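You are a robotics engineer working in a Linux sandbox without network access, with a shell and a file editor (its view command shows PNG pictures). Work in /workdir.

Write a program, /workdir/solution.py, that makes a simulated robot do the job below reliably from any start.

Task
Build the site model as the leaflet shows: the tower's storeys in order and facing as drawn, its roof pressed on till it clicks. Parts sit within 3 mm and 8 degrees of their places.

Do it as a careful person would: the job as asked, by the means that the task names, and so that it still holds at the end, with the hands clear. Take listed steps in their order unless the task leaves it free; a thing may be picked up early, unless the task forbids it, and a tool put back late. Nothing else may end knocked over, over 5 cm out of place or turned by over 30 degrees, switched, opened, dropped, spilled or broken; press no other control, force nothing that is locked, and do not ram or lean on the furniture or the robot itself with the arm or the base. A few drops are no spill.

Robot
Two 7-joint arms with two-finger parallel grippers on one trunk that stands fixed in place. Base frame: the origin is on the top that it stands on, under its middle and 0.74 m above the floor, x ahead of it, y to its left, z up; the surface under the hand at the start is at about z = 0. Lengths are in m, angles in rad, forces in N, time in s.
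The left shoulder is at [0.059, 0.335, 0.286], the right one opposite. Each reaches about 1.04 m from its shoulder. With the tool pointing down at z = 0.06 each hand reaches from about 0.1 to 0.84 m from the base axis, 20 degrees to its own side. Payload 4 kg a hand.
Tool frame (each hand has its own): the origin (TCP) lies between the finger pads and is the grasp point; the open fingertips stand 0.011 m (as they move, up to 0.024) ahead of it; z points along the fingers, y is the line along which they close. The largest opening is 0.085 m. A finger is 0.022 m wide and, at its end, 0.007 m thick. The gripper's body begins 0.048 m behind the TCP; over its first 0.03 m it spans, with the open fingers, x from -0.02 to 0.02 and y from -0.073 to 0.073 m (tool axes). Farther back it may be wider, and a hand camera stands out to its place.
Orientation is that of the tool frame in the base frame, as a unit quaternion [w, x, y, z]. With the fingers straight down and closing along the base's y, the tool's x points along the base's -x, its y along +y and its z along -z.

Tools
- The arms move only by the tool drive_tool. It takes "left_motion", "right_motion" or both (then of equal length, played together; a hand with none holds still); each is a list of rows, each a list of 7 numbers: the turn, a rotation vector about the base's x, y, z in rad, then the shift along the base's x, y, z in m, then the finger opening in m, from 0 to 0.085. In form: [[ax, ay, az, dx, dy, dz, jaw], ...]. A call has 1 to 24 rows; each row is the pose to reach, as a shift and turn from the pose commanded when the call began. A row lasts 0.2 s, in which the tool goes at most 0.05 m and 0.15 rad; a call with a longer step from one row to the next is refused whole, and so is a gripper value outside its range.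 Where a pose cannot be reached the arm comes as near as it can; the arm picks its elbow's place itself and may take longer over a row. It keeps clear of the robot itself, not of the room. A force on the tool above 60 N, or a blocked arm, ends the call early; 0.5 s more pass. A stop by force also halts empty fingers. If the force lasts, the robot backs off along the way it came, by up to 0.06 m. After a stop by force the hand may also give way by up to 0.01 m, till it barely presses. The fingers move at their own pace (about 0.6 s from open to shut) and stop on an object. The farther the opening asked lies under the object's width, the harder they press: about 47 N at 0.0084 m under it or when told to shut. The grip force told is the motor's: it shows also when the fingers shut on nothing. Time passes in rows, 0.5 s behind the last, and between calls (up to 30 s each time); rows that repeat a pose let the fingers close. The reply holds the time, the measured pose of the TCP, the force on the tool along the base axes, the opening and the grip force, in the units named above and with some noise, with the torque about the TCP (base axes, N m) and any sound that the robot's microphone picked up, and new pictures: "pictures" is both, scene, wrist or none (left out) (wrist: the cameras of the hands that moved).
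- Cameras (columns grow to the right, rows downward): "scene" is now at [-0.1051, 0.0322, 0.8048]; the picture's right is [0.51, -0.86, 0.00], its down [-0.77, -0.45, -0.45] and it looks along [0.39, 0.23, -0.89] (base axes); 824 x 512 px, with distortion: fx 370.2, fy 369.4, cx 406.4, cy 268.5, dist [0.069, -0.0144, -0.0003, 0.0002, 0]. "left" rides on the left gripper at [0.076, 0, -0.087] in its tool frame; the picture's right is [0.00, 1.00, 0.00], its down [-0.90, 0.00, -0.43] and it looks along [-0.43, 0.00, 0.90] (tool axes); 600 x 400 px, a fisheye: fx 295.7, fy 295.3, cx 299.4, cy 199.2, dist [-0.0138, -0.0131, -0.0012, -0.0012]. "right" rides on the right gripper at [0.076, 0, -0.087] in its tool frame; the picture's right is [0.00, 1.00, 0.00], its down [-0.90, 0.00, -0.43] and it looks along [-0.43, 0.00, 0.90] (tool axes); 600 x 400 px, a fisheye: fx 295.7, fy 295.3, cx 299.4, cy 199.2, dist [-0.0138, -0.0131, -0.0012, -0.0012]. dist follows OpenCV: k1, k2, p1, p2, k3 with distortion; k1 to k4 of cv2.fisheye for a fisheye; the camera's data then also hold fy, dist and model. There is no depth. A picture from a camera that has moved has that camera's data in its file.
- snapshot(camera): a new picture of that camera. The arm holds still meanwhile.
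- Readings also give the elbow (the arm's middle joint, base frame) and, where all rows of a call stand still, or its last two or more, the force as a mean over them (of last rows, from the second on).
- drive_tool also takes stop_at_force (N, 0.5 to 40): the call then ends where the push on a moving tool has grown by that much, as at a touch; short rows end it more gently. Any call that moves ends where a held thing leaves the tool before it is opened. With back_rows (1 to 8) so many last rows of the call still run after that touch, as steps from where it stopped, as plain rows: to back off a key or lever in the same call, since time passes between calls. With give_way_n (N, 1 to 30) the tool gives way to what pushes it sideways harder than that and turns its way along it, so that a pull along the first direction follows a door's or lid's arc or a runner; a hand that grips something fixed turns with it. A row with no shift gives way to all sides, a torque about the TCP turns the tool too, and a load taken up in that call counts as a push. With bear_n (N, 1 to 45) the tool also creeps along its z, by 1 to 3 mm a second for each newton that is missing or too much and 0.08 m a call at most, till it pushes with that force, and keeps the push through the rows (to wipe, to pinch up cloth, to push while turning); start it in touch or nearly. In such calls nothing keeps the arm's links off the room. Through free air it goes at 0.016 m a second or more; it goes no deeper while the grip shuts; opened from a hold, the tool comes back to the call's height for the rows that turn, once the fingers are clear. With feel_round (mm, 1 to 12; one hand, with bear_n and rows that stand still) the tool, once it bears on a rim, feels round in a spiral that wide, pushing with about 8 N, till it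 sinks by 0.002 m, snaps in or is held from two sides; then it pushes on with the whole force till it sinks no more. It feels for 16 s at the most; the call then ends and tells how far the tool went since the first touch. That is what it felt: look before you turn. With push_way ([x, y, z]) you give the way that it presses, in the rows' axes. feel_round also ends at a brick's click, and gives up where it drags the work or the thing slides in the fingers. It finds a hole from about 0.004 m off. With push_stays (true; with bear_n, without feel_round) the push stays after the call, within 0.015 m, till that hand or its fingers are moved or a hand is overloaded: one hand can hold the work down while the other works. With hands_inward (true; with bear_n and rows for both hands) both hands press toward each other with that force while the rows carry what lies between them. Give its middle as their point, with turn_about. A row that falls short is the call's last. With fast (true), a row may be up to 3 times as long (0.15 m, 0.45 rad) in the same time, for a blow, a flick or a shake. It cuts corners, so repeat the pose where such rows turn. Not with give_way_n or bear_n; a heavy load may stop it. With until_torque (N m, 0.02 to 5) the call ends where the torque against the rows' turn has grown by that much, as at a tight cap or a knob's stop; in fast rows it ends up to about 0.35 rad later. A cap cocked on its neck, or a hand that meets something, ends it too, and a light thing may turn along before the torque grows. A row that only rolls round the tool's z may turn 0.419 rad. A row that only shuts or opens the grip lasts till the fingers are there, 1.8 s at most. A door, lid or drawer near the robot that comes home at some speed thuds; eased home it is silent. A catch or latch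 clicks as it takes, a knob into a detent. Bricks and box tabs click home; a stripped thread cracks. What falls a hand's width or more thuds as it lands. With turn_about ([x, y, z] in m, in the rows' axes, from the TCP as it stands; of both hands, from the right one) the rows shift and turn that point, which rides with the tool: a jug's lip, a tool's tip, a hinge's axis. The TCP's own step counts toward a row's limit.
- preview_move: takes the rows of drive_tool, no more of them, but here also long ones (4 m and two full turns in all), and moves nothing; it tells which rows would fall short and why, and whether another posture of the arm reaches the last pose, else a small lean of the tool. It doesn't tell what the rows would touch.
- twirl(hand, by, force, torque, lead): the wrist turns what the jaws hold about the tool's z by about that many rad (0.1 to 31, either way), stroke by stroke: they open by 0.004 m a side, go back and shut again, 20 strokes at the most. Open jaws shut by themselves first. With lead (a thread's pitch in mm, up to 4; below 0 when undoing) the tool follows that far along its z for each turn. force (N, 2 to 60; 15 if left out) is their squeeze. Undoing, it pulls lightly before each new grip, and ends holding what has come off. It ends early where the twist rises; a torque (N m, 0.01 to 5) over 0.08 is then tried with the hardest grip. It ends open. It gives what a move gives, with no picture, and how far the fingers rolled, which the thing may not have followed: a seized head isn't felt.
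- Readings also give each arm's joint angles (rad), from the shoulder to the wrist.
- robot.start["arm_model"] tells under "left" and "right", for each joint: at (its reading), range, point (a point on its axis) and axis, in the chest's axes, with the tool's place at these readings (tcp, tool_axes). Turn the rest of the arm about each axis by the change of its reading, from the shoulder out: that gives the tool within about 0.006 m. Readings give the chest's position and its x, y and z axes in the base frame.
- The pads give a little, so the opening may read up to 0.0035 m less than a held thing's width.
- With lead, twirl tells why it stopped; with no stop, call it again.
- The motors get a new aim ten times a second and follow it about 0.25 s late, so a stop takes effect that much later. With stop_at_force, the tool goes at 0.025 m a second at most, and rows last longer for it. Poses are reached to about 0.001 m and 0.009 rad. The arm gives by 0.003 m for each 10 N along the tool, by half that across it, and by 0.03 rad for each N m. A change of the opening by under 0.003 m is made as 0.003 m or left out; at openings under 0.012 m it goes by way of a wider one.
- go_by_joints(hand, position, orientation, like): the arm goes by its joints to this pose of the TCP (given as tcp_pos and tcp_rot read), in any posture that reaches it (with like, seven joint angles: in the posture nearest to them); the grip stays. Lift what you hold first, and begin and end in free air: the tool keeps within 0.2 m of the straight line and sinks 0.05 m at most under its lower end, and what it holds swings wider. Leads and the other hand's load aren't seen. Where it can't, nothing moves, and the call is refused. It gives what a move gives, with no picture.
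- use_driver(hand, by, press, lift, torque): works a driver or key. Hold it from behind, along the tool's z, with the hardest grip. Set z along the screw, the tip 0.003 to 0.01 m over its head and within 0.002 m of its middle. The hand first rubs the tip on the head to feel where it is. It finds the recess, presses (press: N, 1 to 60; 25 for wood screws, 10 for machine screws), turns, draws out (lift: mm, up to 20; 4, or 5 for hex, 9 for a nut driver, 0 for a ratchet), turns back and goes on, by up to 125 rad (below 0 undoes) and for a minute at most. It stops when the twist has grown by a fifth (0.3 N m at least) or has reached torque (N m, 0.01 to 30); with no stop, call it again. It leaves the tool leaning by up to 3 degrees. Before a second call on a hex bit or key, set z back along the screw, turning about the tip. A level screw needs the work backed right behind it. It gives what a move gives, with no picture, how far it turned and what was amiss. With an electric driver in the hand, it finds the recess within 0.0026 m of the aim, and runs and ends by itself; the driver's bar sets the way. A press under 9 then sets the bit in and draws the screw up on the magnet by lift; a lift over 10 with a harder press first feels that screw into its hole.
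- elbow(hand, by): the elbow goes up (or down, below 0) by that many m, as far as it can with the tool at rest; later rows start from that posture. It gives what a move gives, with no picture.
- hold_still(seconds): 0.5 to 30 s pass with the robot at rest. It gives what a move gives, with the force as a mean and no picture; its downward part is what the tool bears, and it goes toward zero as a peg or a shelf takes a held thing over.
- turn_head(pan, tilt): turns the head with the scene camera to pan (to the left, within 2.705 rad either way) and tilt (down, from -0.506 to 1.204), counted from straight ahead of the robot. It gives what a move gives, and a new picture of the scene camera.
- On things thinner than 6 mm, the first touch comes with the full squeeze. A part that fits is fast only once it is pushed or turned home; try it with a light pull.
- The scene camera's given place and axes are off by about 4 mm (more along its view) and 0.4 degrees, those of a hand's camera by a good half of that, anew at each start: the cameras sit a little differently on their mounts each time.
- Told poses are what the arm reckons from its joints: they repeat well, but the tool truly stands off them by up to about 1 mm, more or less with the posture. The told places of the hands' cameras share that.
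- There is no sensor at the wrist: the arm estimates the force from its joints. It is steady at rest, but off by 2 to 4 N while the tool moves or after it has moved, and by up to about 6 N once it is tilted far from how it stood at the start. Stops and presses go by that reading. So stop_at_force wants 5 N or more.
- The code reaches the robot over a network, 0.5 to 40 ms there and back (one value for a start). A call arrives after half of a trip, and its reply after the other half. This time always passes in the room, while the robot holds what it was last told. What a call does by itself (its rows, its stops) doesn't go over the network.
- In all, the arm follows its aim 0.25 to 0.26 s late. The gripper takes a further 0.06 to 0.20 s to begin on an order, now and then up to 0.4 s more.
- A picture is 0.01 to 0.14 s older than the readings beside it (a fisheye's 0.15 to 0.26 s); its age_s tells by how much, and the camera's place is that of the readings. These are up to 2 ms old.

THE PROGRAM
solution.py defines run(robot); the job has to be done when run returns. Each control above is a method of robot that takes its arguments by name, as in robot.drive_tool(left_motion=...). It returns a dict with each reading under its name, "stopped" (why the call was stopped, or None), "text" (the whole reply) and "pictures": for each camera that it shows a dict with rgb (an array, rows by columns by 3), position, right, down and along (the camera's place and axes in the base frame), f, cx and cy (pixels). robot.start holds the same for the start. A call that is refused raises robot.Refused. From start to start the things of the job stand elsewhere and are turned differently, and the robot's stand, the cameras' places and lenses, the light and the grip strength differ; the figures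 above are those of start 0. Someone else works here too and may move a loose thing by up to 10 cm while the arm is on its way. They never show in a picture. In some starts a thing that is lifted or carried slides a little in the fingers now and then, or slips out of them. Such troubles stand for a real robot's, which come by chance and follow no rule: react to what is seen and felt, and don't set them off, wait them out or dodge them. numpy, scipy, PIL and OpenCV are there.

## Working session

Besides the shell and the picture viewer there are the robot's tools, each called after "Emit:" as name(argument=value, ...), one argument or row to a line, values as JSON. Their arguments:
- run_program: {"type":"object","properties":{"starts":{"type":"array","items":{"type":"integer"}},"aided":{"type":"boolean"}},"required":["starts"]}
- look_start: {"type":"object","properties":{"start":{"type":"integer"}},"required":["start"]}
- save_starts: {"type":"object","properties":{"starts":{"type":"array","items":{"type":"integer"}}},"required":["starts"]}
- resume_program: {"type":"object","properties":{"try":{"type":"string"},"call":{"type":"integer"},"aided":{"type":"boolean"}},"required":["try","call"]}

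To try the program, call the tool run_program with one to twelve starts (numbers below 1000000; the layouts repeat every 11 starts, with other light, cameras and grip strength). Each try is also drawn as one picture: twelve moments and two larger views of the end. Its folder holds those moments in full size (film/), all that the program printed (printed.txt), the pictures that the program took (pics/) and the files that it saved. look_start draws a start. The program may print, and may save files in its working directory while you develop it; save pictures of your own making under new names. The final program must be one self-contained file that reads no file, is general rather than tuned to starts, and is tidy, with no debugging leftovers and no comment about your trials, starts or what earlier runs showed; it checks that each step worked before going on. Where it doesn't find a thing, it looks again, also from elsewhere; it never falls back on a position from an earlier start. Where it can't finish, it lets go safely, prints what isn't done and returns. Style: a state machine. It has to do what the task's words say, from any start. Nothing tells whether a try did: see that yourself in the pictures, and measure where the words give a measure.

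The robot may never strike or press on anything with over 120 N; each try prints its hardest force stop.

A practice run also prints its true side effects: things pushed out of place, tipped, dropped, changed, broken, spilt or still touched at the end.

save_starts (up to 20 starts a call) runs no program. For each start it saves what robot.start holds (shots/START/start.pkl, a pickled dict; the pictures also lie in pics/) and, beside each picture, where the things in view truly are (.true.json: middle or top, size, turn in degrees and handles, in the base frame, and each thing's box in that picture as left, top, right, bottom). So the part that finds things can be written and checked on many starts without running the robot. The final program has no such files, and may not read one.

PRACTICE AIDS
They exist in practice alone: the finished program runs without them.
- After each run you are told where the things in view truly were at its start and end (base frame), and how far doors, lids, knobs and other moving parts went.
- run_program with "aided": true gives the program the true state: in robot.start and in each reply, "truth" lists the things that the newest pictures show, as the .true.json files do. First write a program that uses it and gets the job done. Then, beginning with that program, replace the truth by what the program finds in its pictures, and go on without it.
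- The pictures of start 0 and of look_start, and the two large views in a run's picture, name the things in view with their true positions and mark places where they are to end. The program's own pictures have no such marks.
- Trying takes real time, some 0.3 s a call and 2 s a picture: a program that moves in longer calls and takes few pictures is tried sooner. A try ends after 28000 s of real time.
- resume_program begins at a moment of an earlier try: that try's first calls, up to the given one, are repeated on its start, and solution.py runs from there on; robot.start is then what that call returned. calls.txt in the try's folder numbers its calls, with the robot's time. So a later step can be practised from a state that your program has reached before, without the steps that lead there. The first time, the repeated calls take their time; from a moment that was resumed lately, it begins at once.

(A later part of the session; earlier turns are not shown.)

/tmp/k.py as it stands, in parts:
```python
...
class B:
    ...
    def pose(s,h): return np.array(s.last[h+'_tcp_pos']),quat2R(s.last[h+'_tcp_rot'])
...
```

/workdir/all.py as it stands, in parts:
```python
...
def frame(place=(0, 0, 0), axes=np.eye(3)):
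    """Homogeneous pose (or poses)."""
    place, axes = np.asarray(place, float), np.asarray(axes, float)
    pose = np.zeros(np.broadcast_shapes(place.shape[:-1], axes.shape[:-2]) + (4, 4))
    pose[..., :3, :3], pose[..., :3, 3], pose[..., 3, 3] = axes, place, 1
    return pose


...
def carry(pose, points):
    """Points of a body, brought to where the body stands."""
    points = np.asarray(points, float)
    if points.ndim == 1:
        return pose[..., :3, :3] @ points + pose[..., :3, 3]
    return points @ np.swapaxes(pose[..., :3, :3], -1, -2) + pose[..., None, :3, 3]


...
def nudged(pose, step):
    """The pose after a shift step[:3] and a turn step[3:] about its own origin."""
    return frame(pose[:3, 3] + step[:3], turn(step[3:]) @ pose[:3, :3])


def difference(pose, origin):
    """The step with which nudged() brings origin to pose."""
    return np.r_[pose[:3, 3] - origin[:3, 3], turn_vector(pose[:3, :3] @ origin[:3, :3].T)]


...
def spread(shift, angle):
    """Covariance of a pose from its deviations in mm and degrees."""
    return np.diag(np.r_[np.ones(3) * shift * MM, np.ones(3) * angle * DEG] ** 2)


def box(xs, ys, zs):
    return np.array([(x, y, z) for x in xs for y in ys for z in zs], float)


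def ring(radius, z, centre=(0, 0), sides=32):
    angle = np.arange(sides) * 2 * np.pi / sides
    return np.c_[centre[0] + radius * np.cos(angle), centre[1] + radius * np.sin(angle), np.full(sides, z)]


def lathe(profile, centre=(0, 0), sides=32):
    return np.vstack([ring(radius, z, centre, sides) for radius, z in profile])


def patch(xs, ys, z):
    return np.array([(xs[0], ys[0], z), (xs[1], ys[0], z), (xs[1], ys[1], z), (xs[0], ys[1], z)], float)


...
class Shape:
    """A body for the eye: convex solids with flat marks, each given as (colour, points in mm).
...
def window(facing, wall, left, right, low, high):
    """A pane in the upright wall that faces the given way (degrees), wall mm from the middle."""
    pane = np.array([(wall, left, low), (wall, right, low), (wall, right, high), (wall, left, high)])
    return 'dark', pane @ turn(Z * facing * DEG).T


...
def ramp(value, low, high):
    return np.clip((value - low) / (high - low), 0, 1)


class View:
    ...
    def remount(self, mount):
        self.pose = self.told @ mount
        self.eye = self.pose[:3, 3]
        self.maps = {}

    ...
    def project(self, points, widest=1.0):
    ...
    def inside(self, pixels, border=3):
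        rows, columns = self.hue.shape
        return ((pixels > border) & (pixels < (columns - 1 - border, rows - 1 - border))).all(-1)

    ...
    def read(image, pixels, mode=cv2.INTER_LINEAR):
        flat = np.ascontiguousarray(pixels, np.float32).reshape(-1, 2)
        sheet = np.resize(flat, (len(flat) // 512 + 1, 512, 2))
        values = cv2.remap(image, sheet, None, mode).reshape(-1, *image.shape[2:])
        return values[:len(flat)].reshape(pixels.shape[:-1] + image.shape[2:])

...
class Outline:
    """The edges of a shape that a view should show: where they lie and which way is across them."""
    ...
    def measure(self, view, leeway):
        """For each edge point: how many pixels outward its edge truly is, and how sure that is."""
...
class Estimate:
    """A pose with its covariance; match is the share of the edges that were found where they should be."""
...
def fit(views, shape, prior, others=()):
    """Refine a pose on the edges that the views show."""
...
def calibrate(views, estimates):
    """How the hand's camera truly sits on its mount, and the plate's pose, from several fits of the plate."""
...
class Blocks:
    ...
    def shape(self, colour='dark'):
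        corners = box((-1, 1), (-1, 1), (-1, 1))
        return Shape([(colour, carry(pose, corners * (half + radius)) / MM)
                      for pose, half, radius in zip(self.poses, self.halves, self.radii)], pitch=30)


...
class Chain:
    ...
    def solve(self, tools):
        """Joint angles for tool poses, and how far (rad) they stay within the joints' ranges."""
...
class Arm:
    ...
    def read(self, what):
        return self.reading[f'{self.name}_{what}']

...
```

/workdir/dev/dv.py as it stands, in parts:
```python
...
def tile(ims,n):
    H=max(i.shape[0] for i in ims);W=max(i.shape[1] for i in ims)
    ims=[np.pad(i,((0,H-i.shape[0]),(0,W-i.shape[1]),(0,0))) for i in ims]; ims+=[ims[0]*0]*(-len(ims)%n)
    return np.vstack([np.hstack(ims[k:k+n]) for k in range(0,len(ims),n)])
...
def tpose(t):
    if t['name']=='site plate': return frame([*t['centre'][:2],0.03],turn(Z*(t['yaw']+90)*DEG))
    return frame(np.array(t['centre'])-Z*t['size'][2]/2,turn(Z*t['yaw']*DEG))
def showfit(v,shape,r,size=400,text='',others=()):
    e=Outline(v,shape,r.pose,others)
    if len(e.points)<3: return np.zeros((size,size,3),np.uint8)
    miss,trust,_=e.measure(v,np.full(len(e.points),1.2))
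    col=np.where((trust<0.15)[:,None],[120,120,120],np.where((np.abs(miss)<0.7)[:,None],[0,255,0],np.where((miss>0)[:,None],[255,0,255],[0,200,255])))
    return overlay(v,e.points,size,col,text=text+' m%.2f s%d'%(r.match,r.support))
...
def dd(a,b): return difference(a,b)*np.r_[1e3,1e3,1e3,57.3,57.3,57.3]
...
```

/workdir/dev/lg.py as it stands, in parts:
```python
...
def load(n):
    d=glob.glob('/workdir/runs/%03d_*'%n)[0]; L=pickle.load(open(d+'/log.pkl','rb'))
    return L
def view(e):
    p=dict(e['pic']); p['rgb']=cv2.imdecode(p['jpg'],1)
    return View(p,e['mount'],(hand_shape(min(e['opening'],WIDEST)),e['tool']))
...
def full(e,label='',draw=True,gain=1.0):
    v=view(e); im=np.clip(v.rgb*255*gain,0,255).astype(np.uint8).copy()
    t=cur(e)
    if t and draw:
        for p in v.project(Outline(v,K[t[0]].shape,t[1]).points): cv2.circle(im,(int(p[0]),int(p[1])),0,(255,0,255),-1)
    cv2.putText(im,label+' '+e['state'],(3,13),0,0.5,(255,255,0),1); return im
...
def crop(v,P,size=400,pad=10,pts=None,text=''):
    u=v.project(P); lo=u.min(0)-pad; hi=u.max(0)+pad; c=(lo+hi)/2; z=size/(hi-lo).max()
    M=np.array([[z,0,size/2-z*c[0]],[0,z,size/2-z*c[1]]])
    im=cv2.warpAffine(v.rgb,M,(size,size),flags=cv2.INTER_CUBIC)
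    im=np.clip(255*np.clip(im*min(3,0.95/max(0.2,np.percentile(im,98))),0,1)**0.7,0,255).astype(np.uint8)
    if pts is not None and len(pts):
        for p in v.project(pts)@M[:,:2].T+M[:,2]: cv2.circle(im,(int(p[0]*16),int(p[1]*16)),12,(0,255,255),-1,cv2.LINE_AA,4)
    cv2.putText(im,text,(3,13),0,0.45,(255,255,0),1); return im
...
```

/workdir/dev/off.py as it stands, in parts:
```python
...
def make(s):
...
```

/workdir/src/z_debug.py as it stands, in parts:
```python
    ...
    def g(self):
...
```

View /workdir/v/a.png

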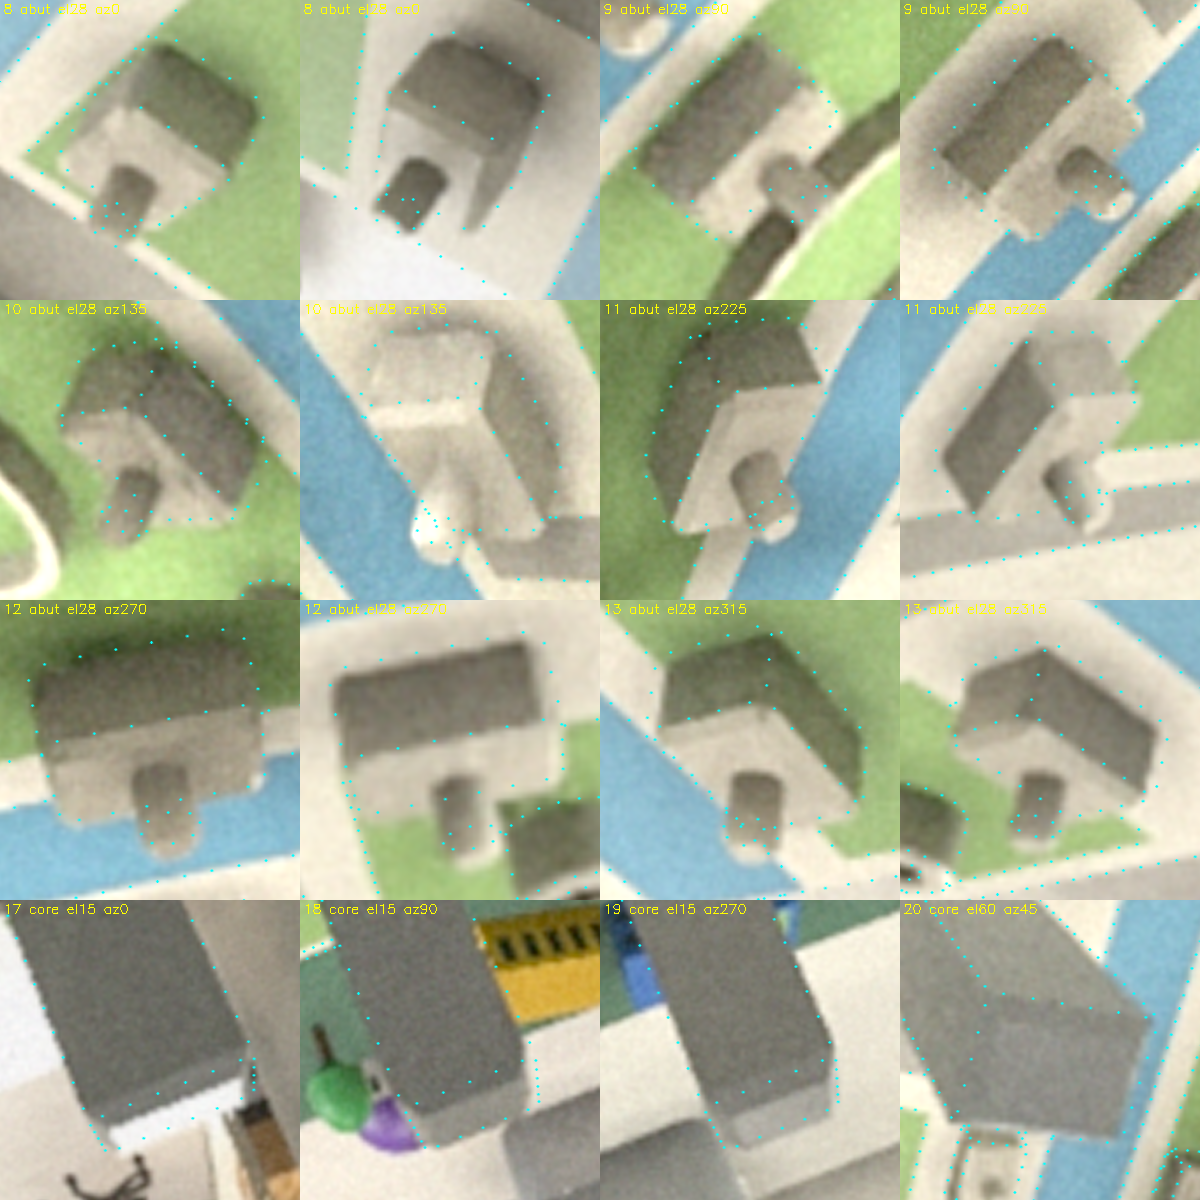

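View /workdir/v/b.png

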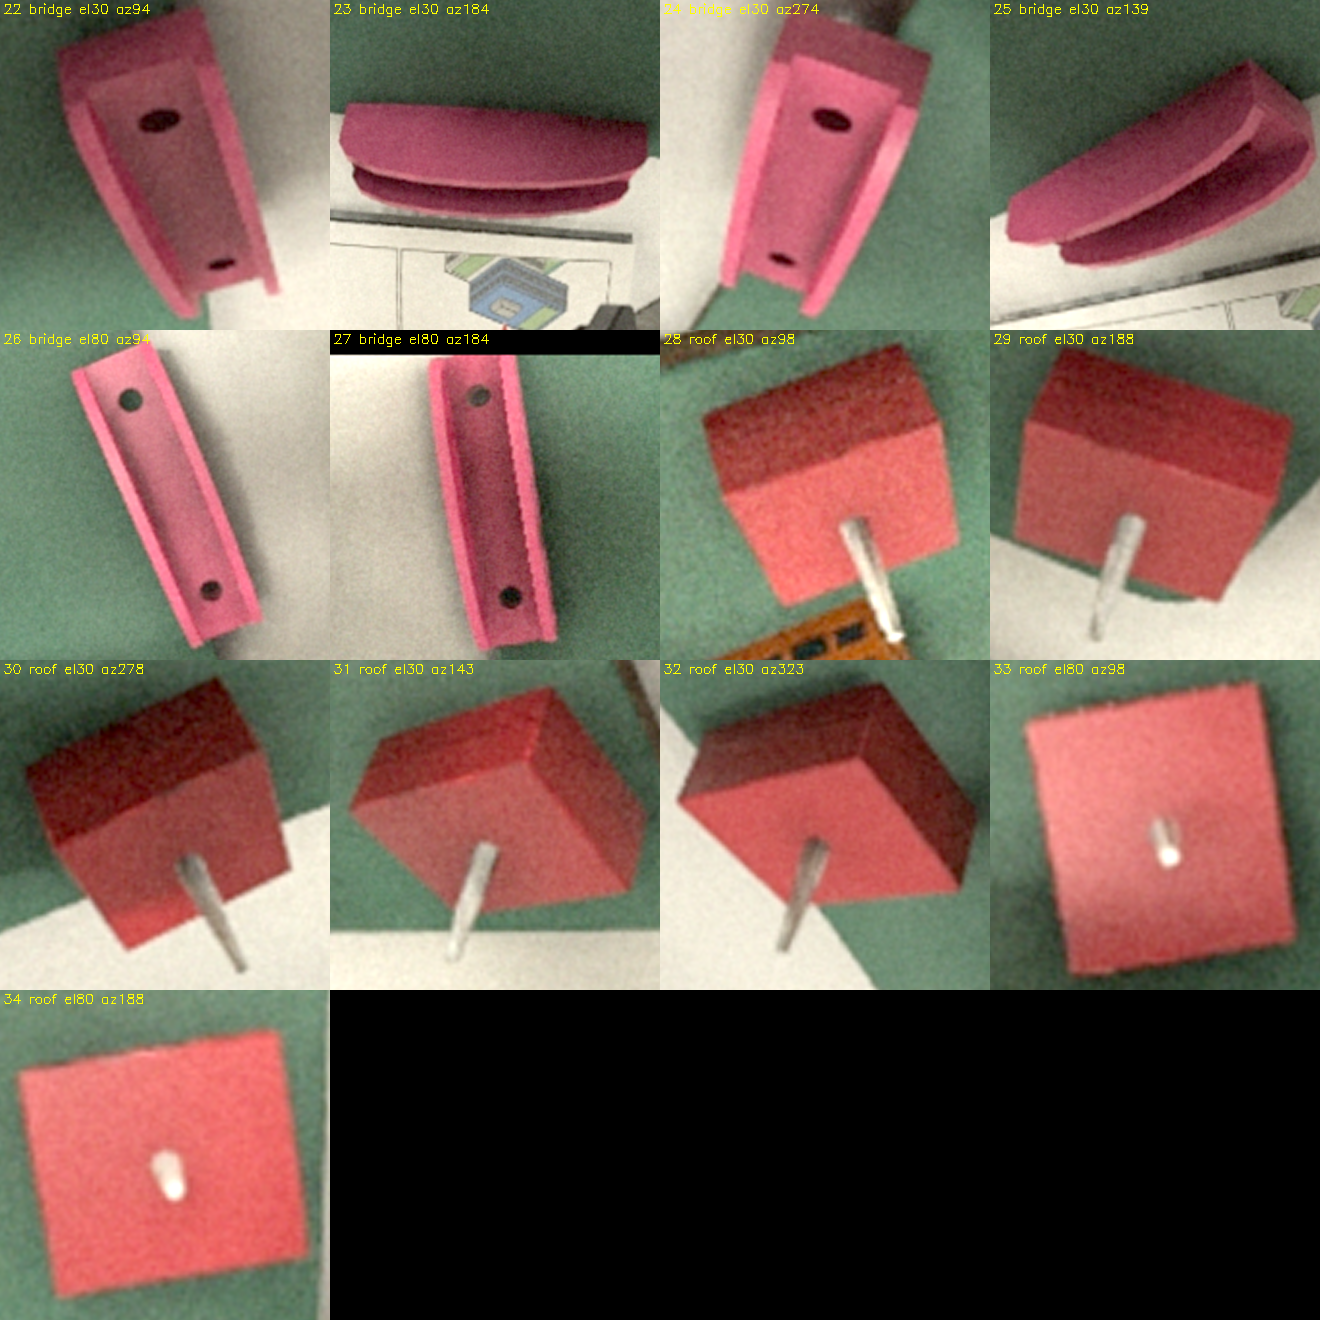

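```bash
cd /workdir; cat > dev/par.py <<'EOF'
exec(open('/workdir/dev/lg.py').read())
from scipy.spatial import cKDTree
def refine(make,theta,views,poses,prior,sig=1.0,iters=5,others=None,fixed=(),groups=None):
    """theta dict; poses per view (refined with prior cov around the group's common pose)"""
    names=[n for n in theta if n not in fixed]; th=dict(theta); poses=[p.copy() for p in poses]; p0=[p.copy() for p in poses]
    groups=groups or [0]*len(views); G=max(groups)+1
    for it in range(iters):
        S=make(**th); tree=cKDTree(S.edge_at); D=[]
        for n in names:
            S2=make(**{**th,n:th[n]+0.02}); k=cKDTree(np.c_[S2.edge_at,np.abs(S2.edge_way)*1e-3]).query(np.c_[S.edge_at,np.abs(S.edge_way)*1e-3])[1]; d=(S2.edge_at[k]-S.edge_at)/0.02
            d[np.linalg.norm(d,axis=1)>5e-3]=0; D.append(d)
        D=np.array(D); N=len(names); M=N+6*len(views)+6*G+1; H=np.zeros((M,M)); g=np.zeros(M); res=[]
        for i,v in enumerate(views):
            e=Outline(v,S,poses[i],others[i] if others else ())
            c=slice(N+6*i,N+6*i+6); cg=slice(N+6*len(views)+6*groups[i],N+6*len(views)+6*groups[i]+6)
            P=np.linalg.inv(prior); A=np.zeros((6,M)); A[:,c]=np.eye(6); A[:,cg]=-np.eye(6); H+=A.T@P@A; g+=A.T@P@difference(p0[i],poses[i])
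            if len(e.points)<5: continue
            lw=max(1.2,3.5-it); off,tr,br=e.measure(v,np.full(len(e.points),lw)); k=tree.query(e.local)[1]
            J=np.zeros((len(off),M)); J[:,:N]=np.einsum('pnj,nj->np',D[:,k]@poses[i][:3,:3].T,e.across)/e.pixel[:,None]; J[:,c]=e.slope; J[:,-1]=-br
            w=e.weight*tr/(1+(off/(0.5*lw))**2)/0.5**2; H+=J.T@(J*w[:,None]); g+=J.T@(w*off); res.append((e.weight*ramp(tr,.1,.4)*ramp(np.abs(off),1.5,.7)).sum()/e.weight.sum())
        H[:N,:N]+=np.eye(N)/sig**2; g[:N]+=np.array([theta[n]-th[n] for n in names])/sig**2; H[-1,-1]+=10
        for q in range(G):
            cg=slice(N+6*len(views)+6*q,N+6*len(views)+6*q+6); H[cg,cg]+=np.linalg.inv(spread(5,(.2,.2,5)))
        x=np.linalg.solve(H,g); C=np.sqrt(np.diag(np.linalg.inv(H)))
        for j,n in enumerate(names): th[n]+=x[j]
        for i in range(len(views)): poses[i]=nudged(poses[i],x[N+6*i:N+6*i+6])
    print('match %.2f bleed %.2f'%(np.mean(res),x[-1]),' '.join('%s=%.2f(%.2f)'%(n,th[n],C[j]) for j,n in enumerate(names)))
    return th,poses
EOF
cat > /tmp/t.py <<'EOF'
exec(open('/workdir/dev/par.py').read())
L=load(12)
def mk(cx,cy,ct,ca,cb,sz,sr,hr,az,aa,ab,pr,pz,a0x,a0y,a1x,a1y,s0x,s0y,s1x,s1y,s2x,s2y,r0,r1,d0,d1,l0,l1,l2,l3,m0,m1,m2,m3):
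    S=((s0x,s0y),(s1x,s1y),(s2x,s2y)); A=((a0x,a0y),(a1x,a1y))
    solids = [('white', box((-80, 80), (-120, 120), (-0.2, 0))), ('grey', box((-ca, ca), (-cb, cb), (0, ct)) + (cx,cy, 0))]
    solids += [('white', lathe([(sr, 0), (sr, sz)], at, 20)) for at in S]
    solids += [('white', box((-aa, aa), (-ab, ab), (0, az)) + (*at, 0)) for at in A]
    solids += [('white', lathe([(pr, az), (pr, pz-1),(pr-0.8,pz)], at, 16)) for at in A]
    marks = [('river', patch((-80, 80), (r0, r1), 0)), ('dark', patch((d0, d1), (9.4, 120), 0)), ('lime', patch((l0,l1), (l2,l3), 0)), ('lime', patch((m0,m1), (m2,m3), 0))]
    marks += [('dark', ring(hr, sz, at, 12)) for at in S]
    return Shape(solids, marks, pitch=2.0)
th=dict(cx=21.75,cy=57.05,ct=116,ca=7,cb=9,sz=8.3,sr=7,hr=3.3,az=8.3,aa=9,ab=6,pr=2.4,pz=15.3,a0x=-45.6,a0y=-28.15,a1x=-45.6,a1y=19.85,s0x=-5.45,s0y=-40.2,s1x=-56.55,s1y=58.1,s2x=-56.55,s2y=100.2,r0=-14,r1=5.7,d0=-27.1,d1=-16.1,l0=-74.7,l1=9.3,l2=-114.7,l3=-21.6,m0=-74.7,m1=-35,m2=33.4,m3=114.5)
ids=list(range(0,3))+list(range(8,22))
V=[view(L[i]) for i in ids]
fits=[fit([v],PS,Estimate(L[10]['plate'],spread(3,1))) for v in V]
for v in V: v.remount(np.eye(4))
fits=[fit([v],PS,Estimate(L[10]['plate'],spread(4,1))) for v in V]
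m,p=calibrate(V,fits); print('mount',dd(m,np.eye(4)),'was',dd(L[10]['mount'],np.eye(4)),'plate',p[:3,3]*1e3,L[10]['plate'][:3,3]*1e3)
for v in V: v.remount(m)
t2,P=refine(mk,th,V,[p]*len(V),spread(0.7,0.15))
print(np.array([dd(q,p) for q in P]))
pickle.dump((m,p),open('/tmp/m12.pkl','wb'))
EOF
python3 /tmp/t.py
```

```text
mount [-2.39  2.29  0.67 -0.26  0.32 -0.14] was [-2.27  3.49 -0.08 -0.08  0.29  0.08] plate [ 287.07 -299.72   28.9 ] [ 286.91 -299.66   29.46]
match 0.87 bleed 0.12 cx=22.05(0.04) cy=57.29(0.05) ct=116.34(0.10) ca=7.04(0.02) cb=9.07(0.02) sz=8.32(0.03) sr=7.14(0.02) hr=3.33(0.03) az=8.88(0.04) aa=8.91(0.03) ab=5.99(0.03) pr=2.50(0.03) pz=15.67(0.07) a0x=-45.50(0.04) a0y=-28.14(0.05) a1x=-45.51(0.04) a1y=20.19(0.05) s0x=-5.16(0.04) s0y=-40.32(0.05) s1x=-56.62(0.04) s1y=58.41(0.05) s2x=-56.67(0.06) s2y=100.71(0.07) r0=-14.02(0.04) r1=6.00(0.04) d0=-27.24(0.03) d1=-15.98(0.04) l0=-75.09(0.04) l1=9.61(0.04) l2=-115.17(0.09) l3=-21.45(0.04) m0=-74.97(0.04) m1=-34.88(0.04) m2=33.42(0.05) m3=115.06(0.09)
[[-0.39 -0.   -1.07  0.02 -0.13 -0.05]
 [-0.24 -0.03 -0.74  0.09  0.04 -0.02]
 [-0.18 -0.1  -1.12  0.23 -0.13 -0.03]
 [ 0.35  0.14  0.32  0.05 -0.35  0.02]
 [ 0.4  -0.24  0.11  0.01 -0.04 -0.02]
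 [ 0.66 -0.05 -0.17 -0.09 -0.02 -0.06]
 [ 0.79  0.05 -0.19  0.04 -0.01  0.15]
 [ 0.22 -0.04  0.22 -0.04 -0.03 -0.06]
 [-0.14  0.11 -0.07  0.06 -0.11 -0.04]
 [-0.22  0.03  0.08  0.14 -0.2   0.01]
 [ 0.24 -0.   -0.35 -0.   -0.13 -0.03]
 [ 0.09 -0.08 -0.12  0.07  0.03  0.03]
 [-0.82 -0.42 -0.47  0.04 -0.18 -0.  ]
 [-0.61 -0.72 -0.7   0.11 -0.08 -0.17]
 [-0.69  0.04 -0.5   0.03 -0.08 -0.02]
 [-0.23 -0.22 -0.38 -0.12  0.1  -0.02]
 [-0.4  -0.39 -1.31  0.31 -0.06  0.05]]
```

```bash
cd /workdir; cat > /tmp/t.py <<'EOF'
exec(open('/workdir/dev/par.py').read())
L=load(12); m,p=pickle.load(open('/tmp/m12.pkl','rb'))
def get(n):
    V=[]
    for e in L:
        if e['state'].split()[0]==n:
            v=view(e); v.remount(m); V.append(v); E=e
    c=[t for t in E['truth'] if NAME.get(t['name'])==n]
    t=min(c,key=lambda t:np.linalg.norm(np.cross(np.array(t['centre'])-v.eye,v.pose[:3,2])) if n!='tree' else np.linalg.norm((np.array(t['centre'])-v.eye)[:2]))
    return V,tpose(t)
def bridge(a,b,deck,rw,h0,h1,h2,h3,h4,hx,hr):
    hs=[h4,h3,h2,h1,h0,h1,h2,h3,h4]
    arch=[(x*a/35,h) for x,h in zip([-35,-30,-22,-12,0,12,22,30,35],hs)]+[(-a,0),(a,0)]
    rails=[('pink',np.array([(x,y,z) for x,z in arch for y in ys],float)) for ys in((-b,-b+rw),(b-rw,b))]
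    holes=[('hole',o) for x in(-hx,hx) for o in(ring(hr,deck,(x,0),12),ring(hr,0,(x,0),12)[::-1])]
    return Shape([('pink',box((-a,a),(-b+rw,b-rw),(0,deck)))]+rails,holes,pitch=1.6)
def roof(a,b,h,r0,r1,top): return Shape([('red',box((-a,a),(-b,b),(0,h))),('white',lathe([(r0,h),(r1,top)],sides=12))],pitch=1.5)
def tree(tr,z0,r0,r1,r2,r3,r4,r5,r6,r7,top):
    crown=[(r0,z0),(r1,21),(r2,24),(r3,28),(r4,32),(r5,37),(r6,42),(r7,46),(0.5,top)]
    return Shape([('brown',lathe([(tr,0),(tr,z0)],sides=24)),('green',lathe(crown,sides=24))],pitch=1.2)
ims=[]
for n,mk,th in (('bridge',bridge,dict(a=35,b=9,deck=6.5,rw=2.5,h0=17,h1=16.4,h2=14.8,h3=12.5,h4=10,hx=24.15,hr=2.7)),('roof',roof,dict(a=17,b=15,h=14,r0=1.7,r1=1.0,top=34)),
    ('tree',tree,dict(tr=3,z0=18,r0=4,r1=8.5,r2=11,r3=12,r4=12,r5=11.2,r6=9,r7=5.4,top=48))):
    V,T=get(n); T=fit(V,mk(**th),Estimate(T,spread(1.5,(.3,.3,1 if n!='tree' else .01)))).pose; print(n,T[:3,3]*1e3)
    t2,P=refine(mk,th,V,[T]*len(V),spread(0.6,0.15),iters=6)
    S=mk(**t2)
    for v,q in list(zip(V,P))[:6 if n=='tree' else 3]: ims.append(crop(v,carry(q,S.corners),330,5,Outline(v,S,q).points,n))
wr('a',tile(ims,4))
EOF
python3 /tmp/t.py
```

```text
bridge [ 447.67 -404.78    8.29]
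match 0.86 bleed 0.19 a=35.23(0.11) b=9.09(0.03) deck=7.04(0.08) rw=2.51(0.06) h0=17.04(0.11) h1=16.55(0.09) h2=15.16(0.10) h3=13.04(0.11) h4=9.22(0.12) hx=24.15(0.09) hr=2.81(0.05)
roof [401.75   5.83   8.78]
match 0.94 bleed 0.17 a=17.01(0.05) b=14.98(0.04) h=15.03(0.08) r0=1.84(0.08) r1=1.02(0.06) top=34.27(0.16)
tree [ 269.51 -519.82    8.07]
match 0.78 bleed 0.33 tr=2.95(0.06) z0=18.06(1.00) r0=4.00(1.00) r1=7.99(0.17) r2=12.02(0.07) r3=12.00(1.00) r4=12.00(0.07) r5=11.41(0.09) r6=8.97(0.14) r7=5.44(0.17) top=48.78(0.17)
```

View /workdir/v/a.png

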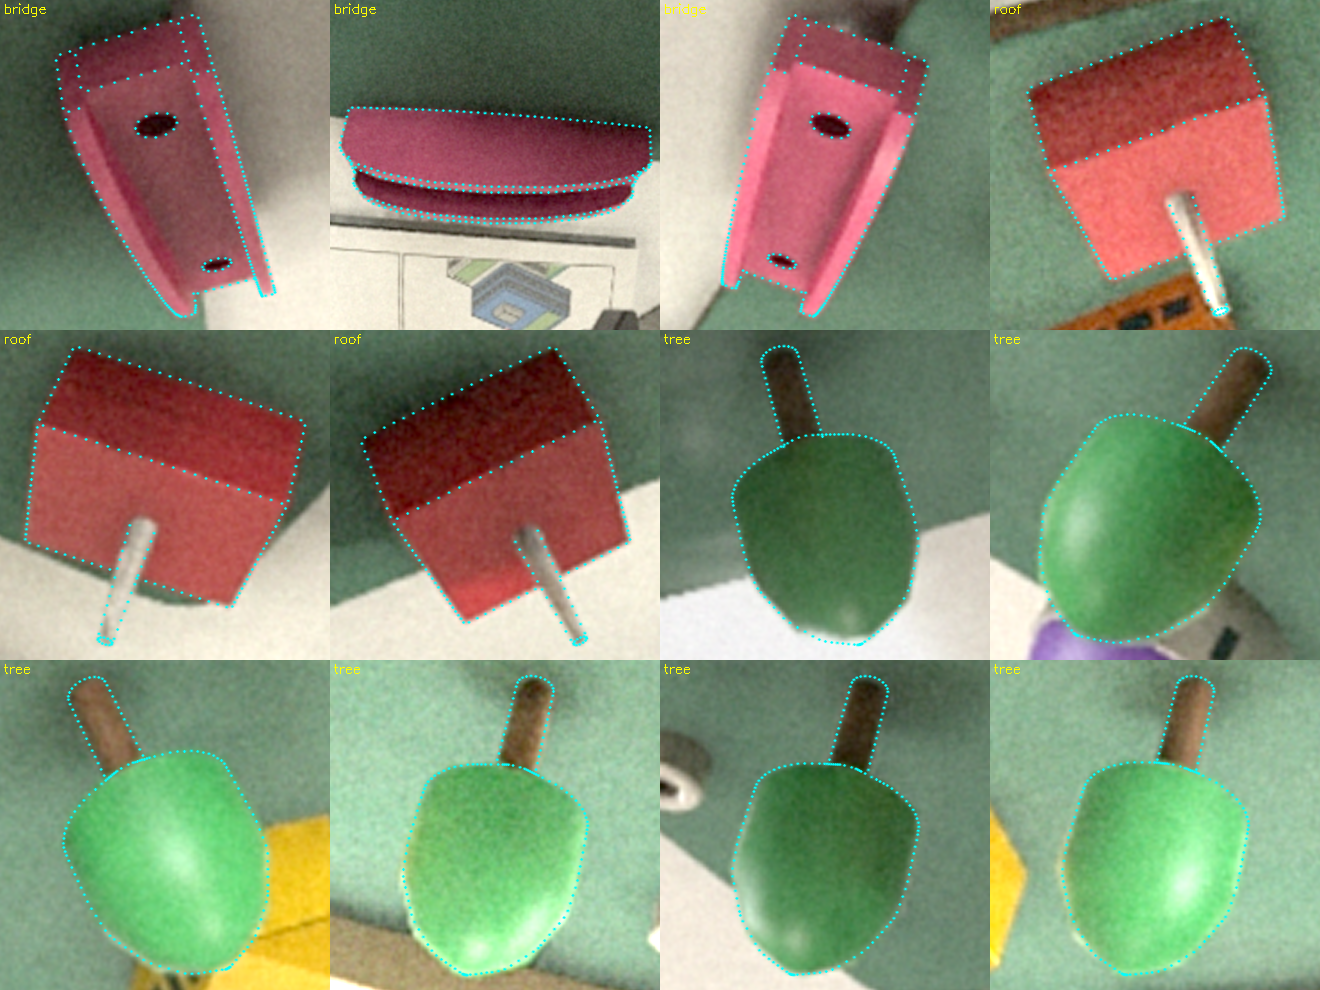

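```bash
cd /workdir; cat > /tmp/t.py <<'EOF'
exec(open('/workdir/dev/par.py').read())
L=load(12); m,p=pickle.load(open('/tmp/m12.pkl','rb'))
V=[]
for e in L:
    if e['state'].split()[0]=='tree': v=view(e); v.remount(m); V.append(v)
T=frame((.26951,-.51982,.00807))
def tree(tr,z0,r0,r1,z1,r2,z2,r3,z3,r4,top):
    return Shape([('brown',lathe([(tr,0),(tr,z0)],sides=24)),('green',lathe([(r0,z0),(r1,z1),(r2,z2),(r3,z3),(r4,top)],sides=24))],pitch=1.2)
t2,P=refine(tree,dict(tr=3,z0=18,r0=4,r1=12,z1=24,r2=12,z2=35,r3=7.5,z3=44.5,r4=1,top=48.3),V,[T]*len(V),spread(0.6,0.15),iters=7)
L=load(11); L0=load(10)
def collect(name):
    V,P,G,O=[],[],[],[]; g=0
    for LL in (L,L0,load(12)):
        keyed={}
        for e in LL:
            if e['plate'] is None or e['state'] in('survey',) and not np.any(e['mount']-np.eye(4)): continue
            for t in e['truth'] or []:
                if NAME.get(t['name'])==name and t['tilt']==0 and t['foot_top_z'][0]<0.031:
                    v=view(e); T=tpose(t); c=carry(T,K[name].shape.middle); u=v.project(c[None])
                    if np.linalg.norm(v.eye-c)<0.26 and v.inside(u,40).all():
                        oth=[(PS,e['plate'])]+[(K[x[0]].shape,x[1]) for x in e['things'] if np.linalg.norm(x[1][:3,3]-T[:3,3])>0.02]
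                        r=fit([v],K[name].shape,Estimate(T,spread(2,(.3,.3,1.5))),oth)
                        if r.match>0.6 and r.support>25: V.append(v); P.append(r.pose); G.append(len(G)); O.append(oth)
    print(name,len(V)); return V,P,G,O
def hall(a,b,wall,ridge,pitch,w,lo,hi):
    body=np.vstack([box((-a,a),(-b,b),(0,wall)),box((-a,a),(0,),(ridge,))])
    return Shape([('yellow',body)],[window(f,b+.1,k*pitch-w,k*pitch+w,lo,hi) for f in(90,270) for k in range(-2,3)])
V,P,G,O=collect('hall'); refine(hall,dict(a=29,b=18,wall=23,ridge=37,pitch=10.5,w=3,lo=9,hi=20),V,P,spread(1,.2),others=O,groups=G,fixed=('a',))
def dome(r,h,c0,c1,c2,c3,c4,c5,top,w,lo,hi):
    cap=[(c0,h),(c1,24),(c2,28),(c3,32),(c4,36),(c5,39.3),(1.5,top)]
    return Shape([('white', lathe([(r, 0), (r, h)], sides=48)), ('purple', lathe(cap, sides=40))],[window(f, r+.1, -w, w, lo, hi) for f in range(0, 360, 30)])
V,P,G,O=collect('dome'); refine(dome,dict(r=25,h=20,c0=23.5,c1=23.07,c2=21.7,c3=19.3,c4=15.2,c5=9.3,top=41,w=2.1,lo=7.5,hi=16.5),V,P,spread(1,.2),others=O,groups=G,fixed=('r',))
ims=[]
for LL,ids in ((L,(11,14,15,20)),(L0,(9,11,15,16))):
  for i in ids:
    e=LL[i]; t=cur(e); v=view(e); sh=K[t[0]].shape; r=fit([v],sh,Estimate(t[1],spread(.3,.3)))
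    ims.append(showfit(v,sh,r,330,'%d %s'%(i,e['state'])))
wr('a',tile(ims,4))
EOF
python3 /tmp/t.py
```

```text
match 0.79 bleed 0.40 tr=2.98(0.06) z0=18.13(0.60) r0=3.93(0.83) r1=11.97(0.07) z1=23.53(0.21) r2=11.87(0.08) z2=35.17(0.36) r3=7.83(0.20) z3=43.87(0.30) r4=1.78(0.54) top=47.87(0.36)
hall 32
match 0.90 bleed 0.14 b=18.03(0.01) wall=23.08(0.06) ridge=36.47(0.06) pitch=10.51(0.01) w=3.04(0.02) lo=8.35(0.06) hi=19.71(0.06)
dome 19
match 0.76 bleed 0.14 h=19.32(0.09) c0=23.55(0.11) c1=22.77(0.07) c2=21.36(0.07) c3=18.83(0.09) c4=14.60(0.13) c5=8.02(0.28) top=41.08(0.46) w=2.13(0.03) lo=7.61(0.12) hi=16.25(0.09)
```

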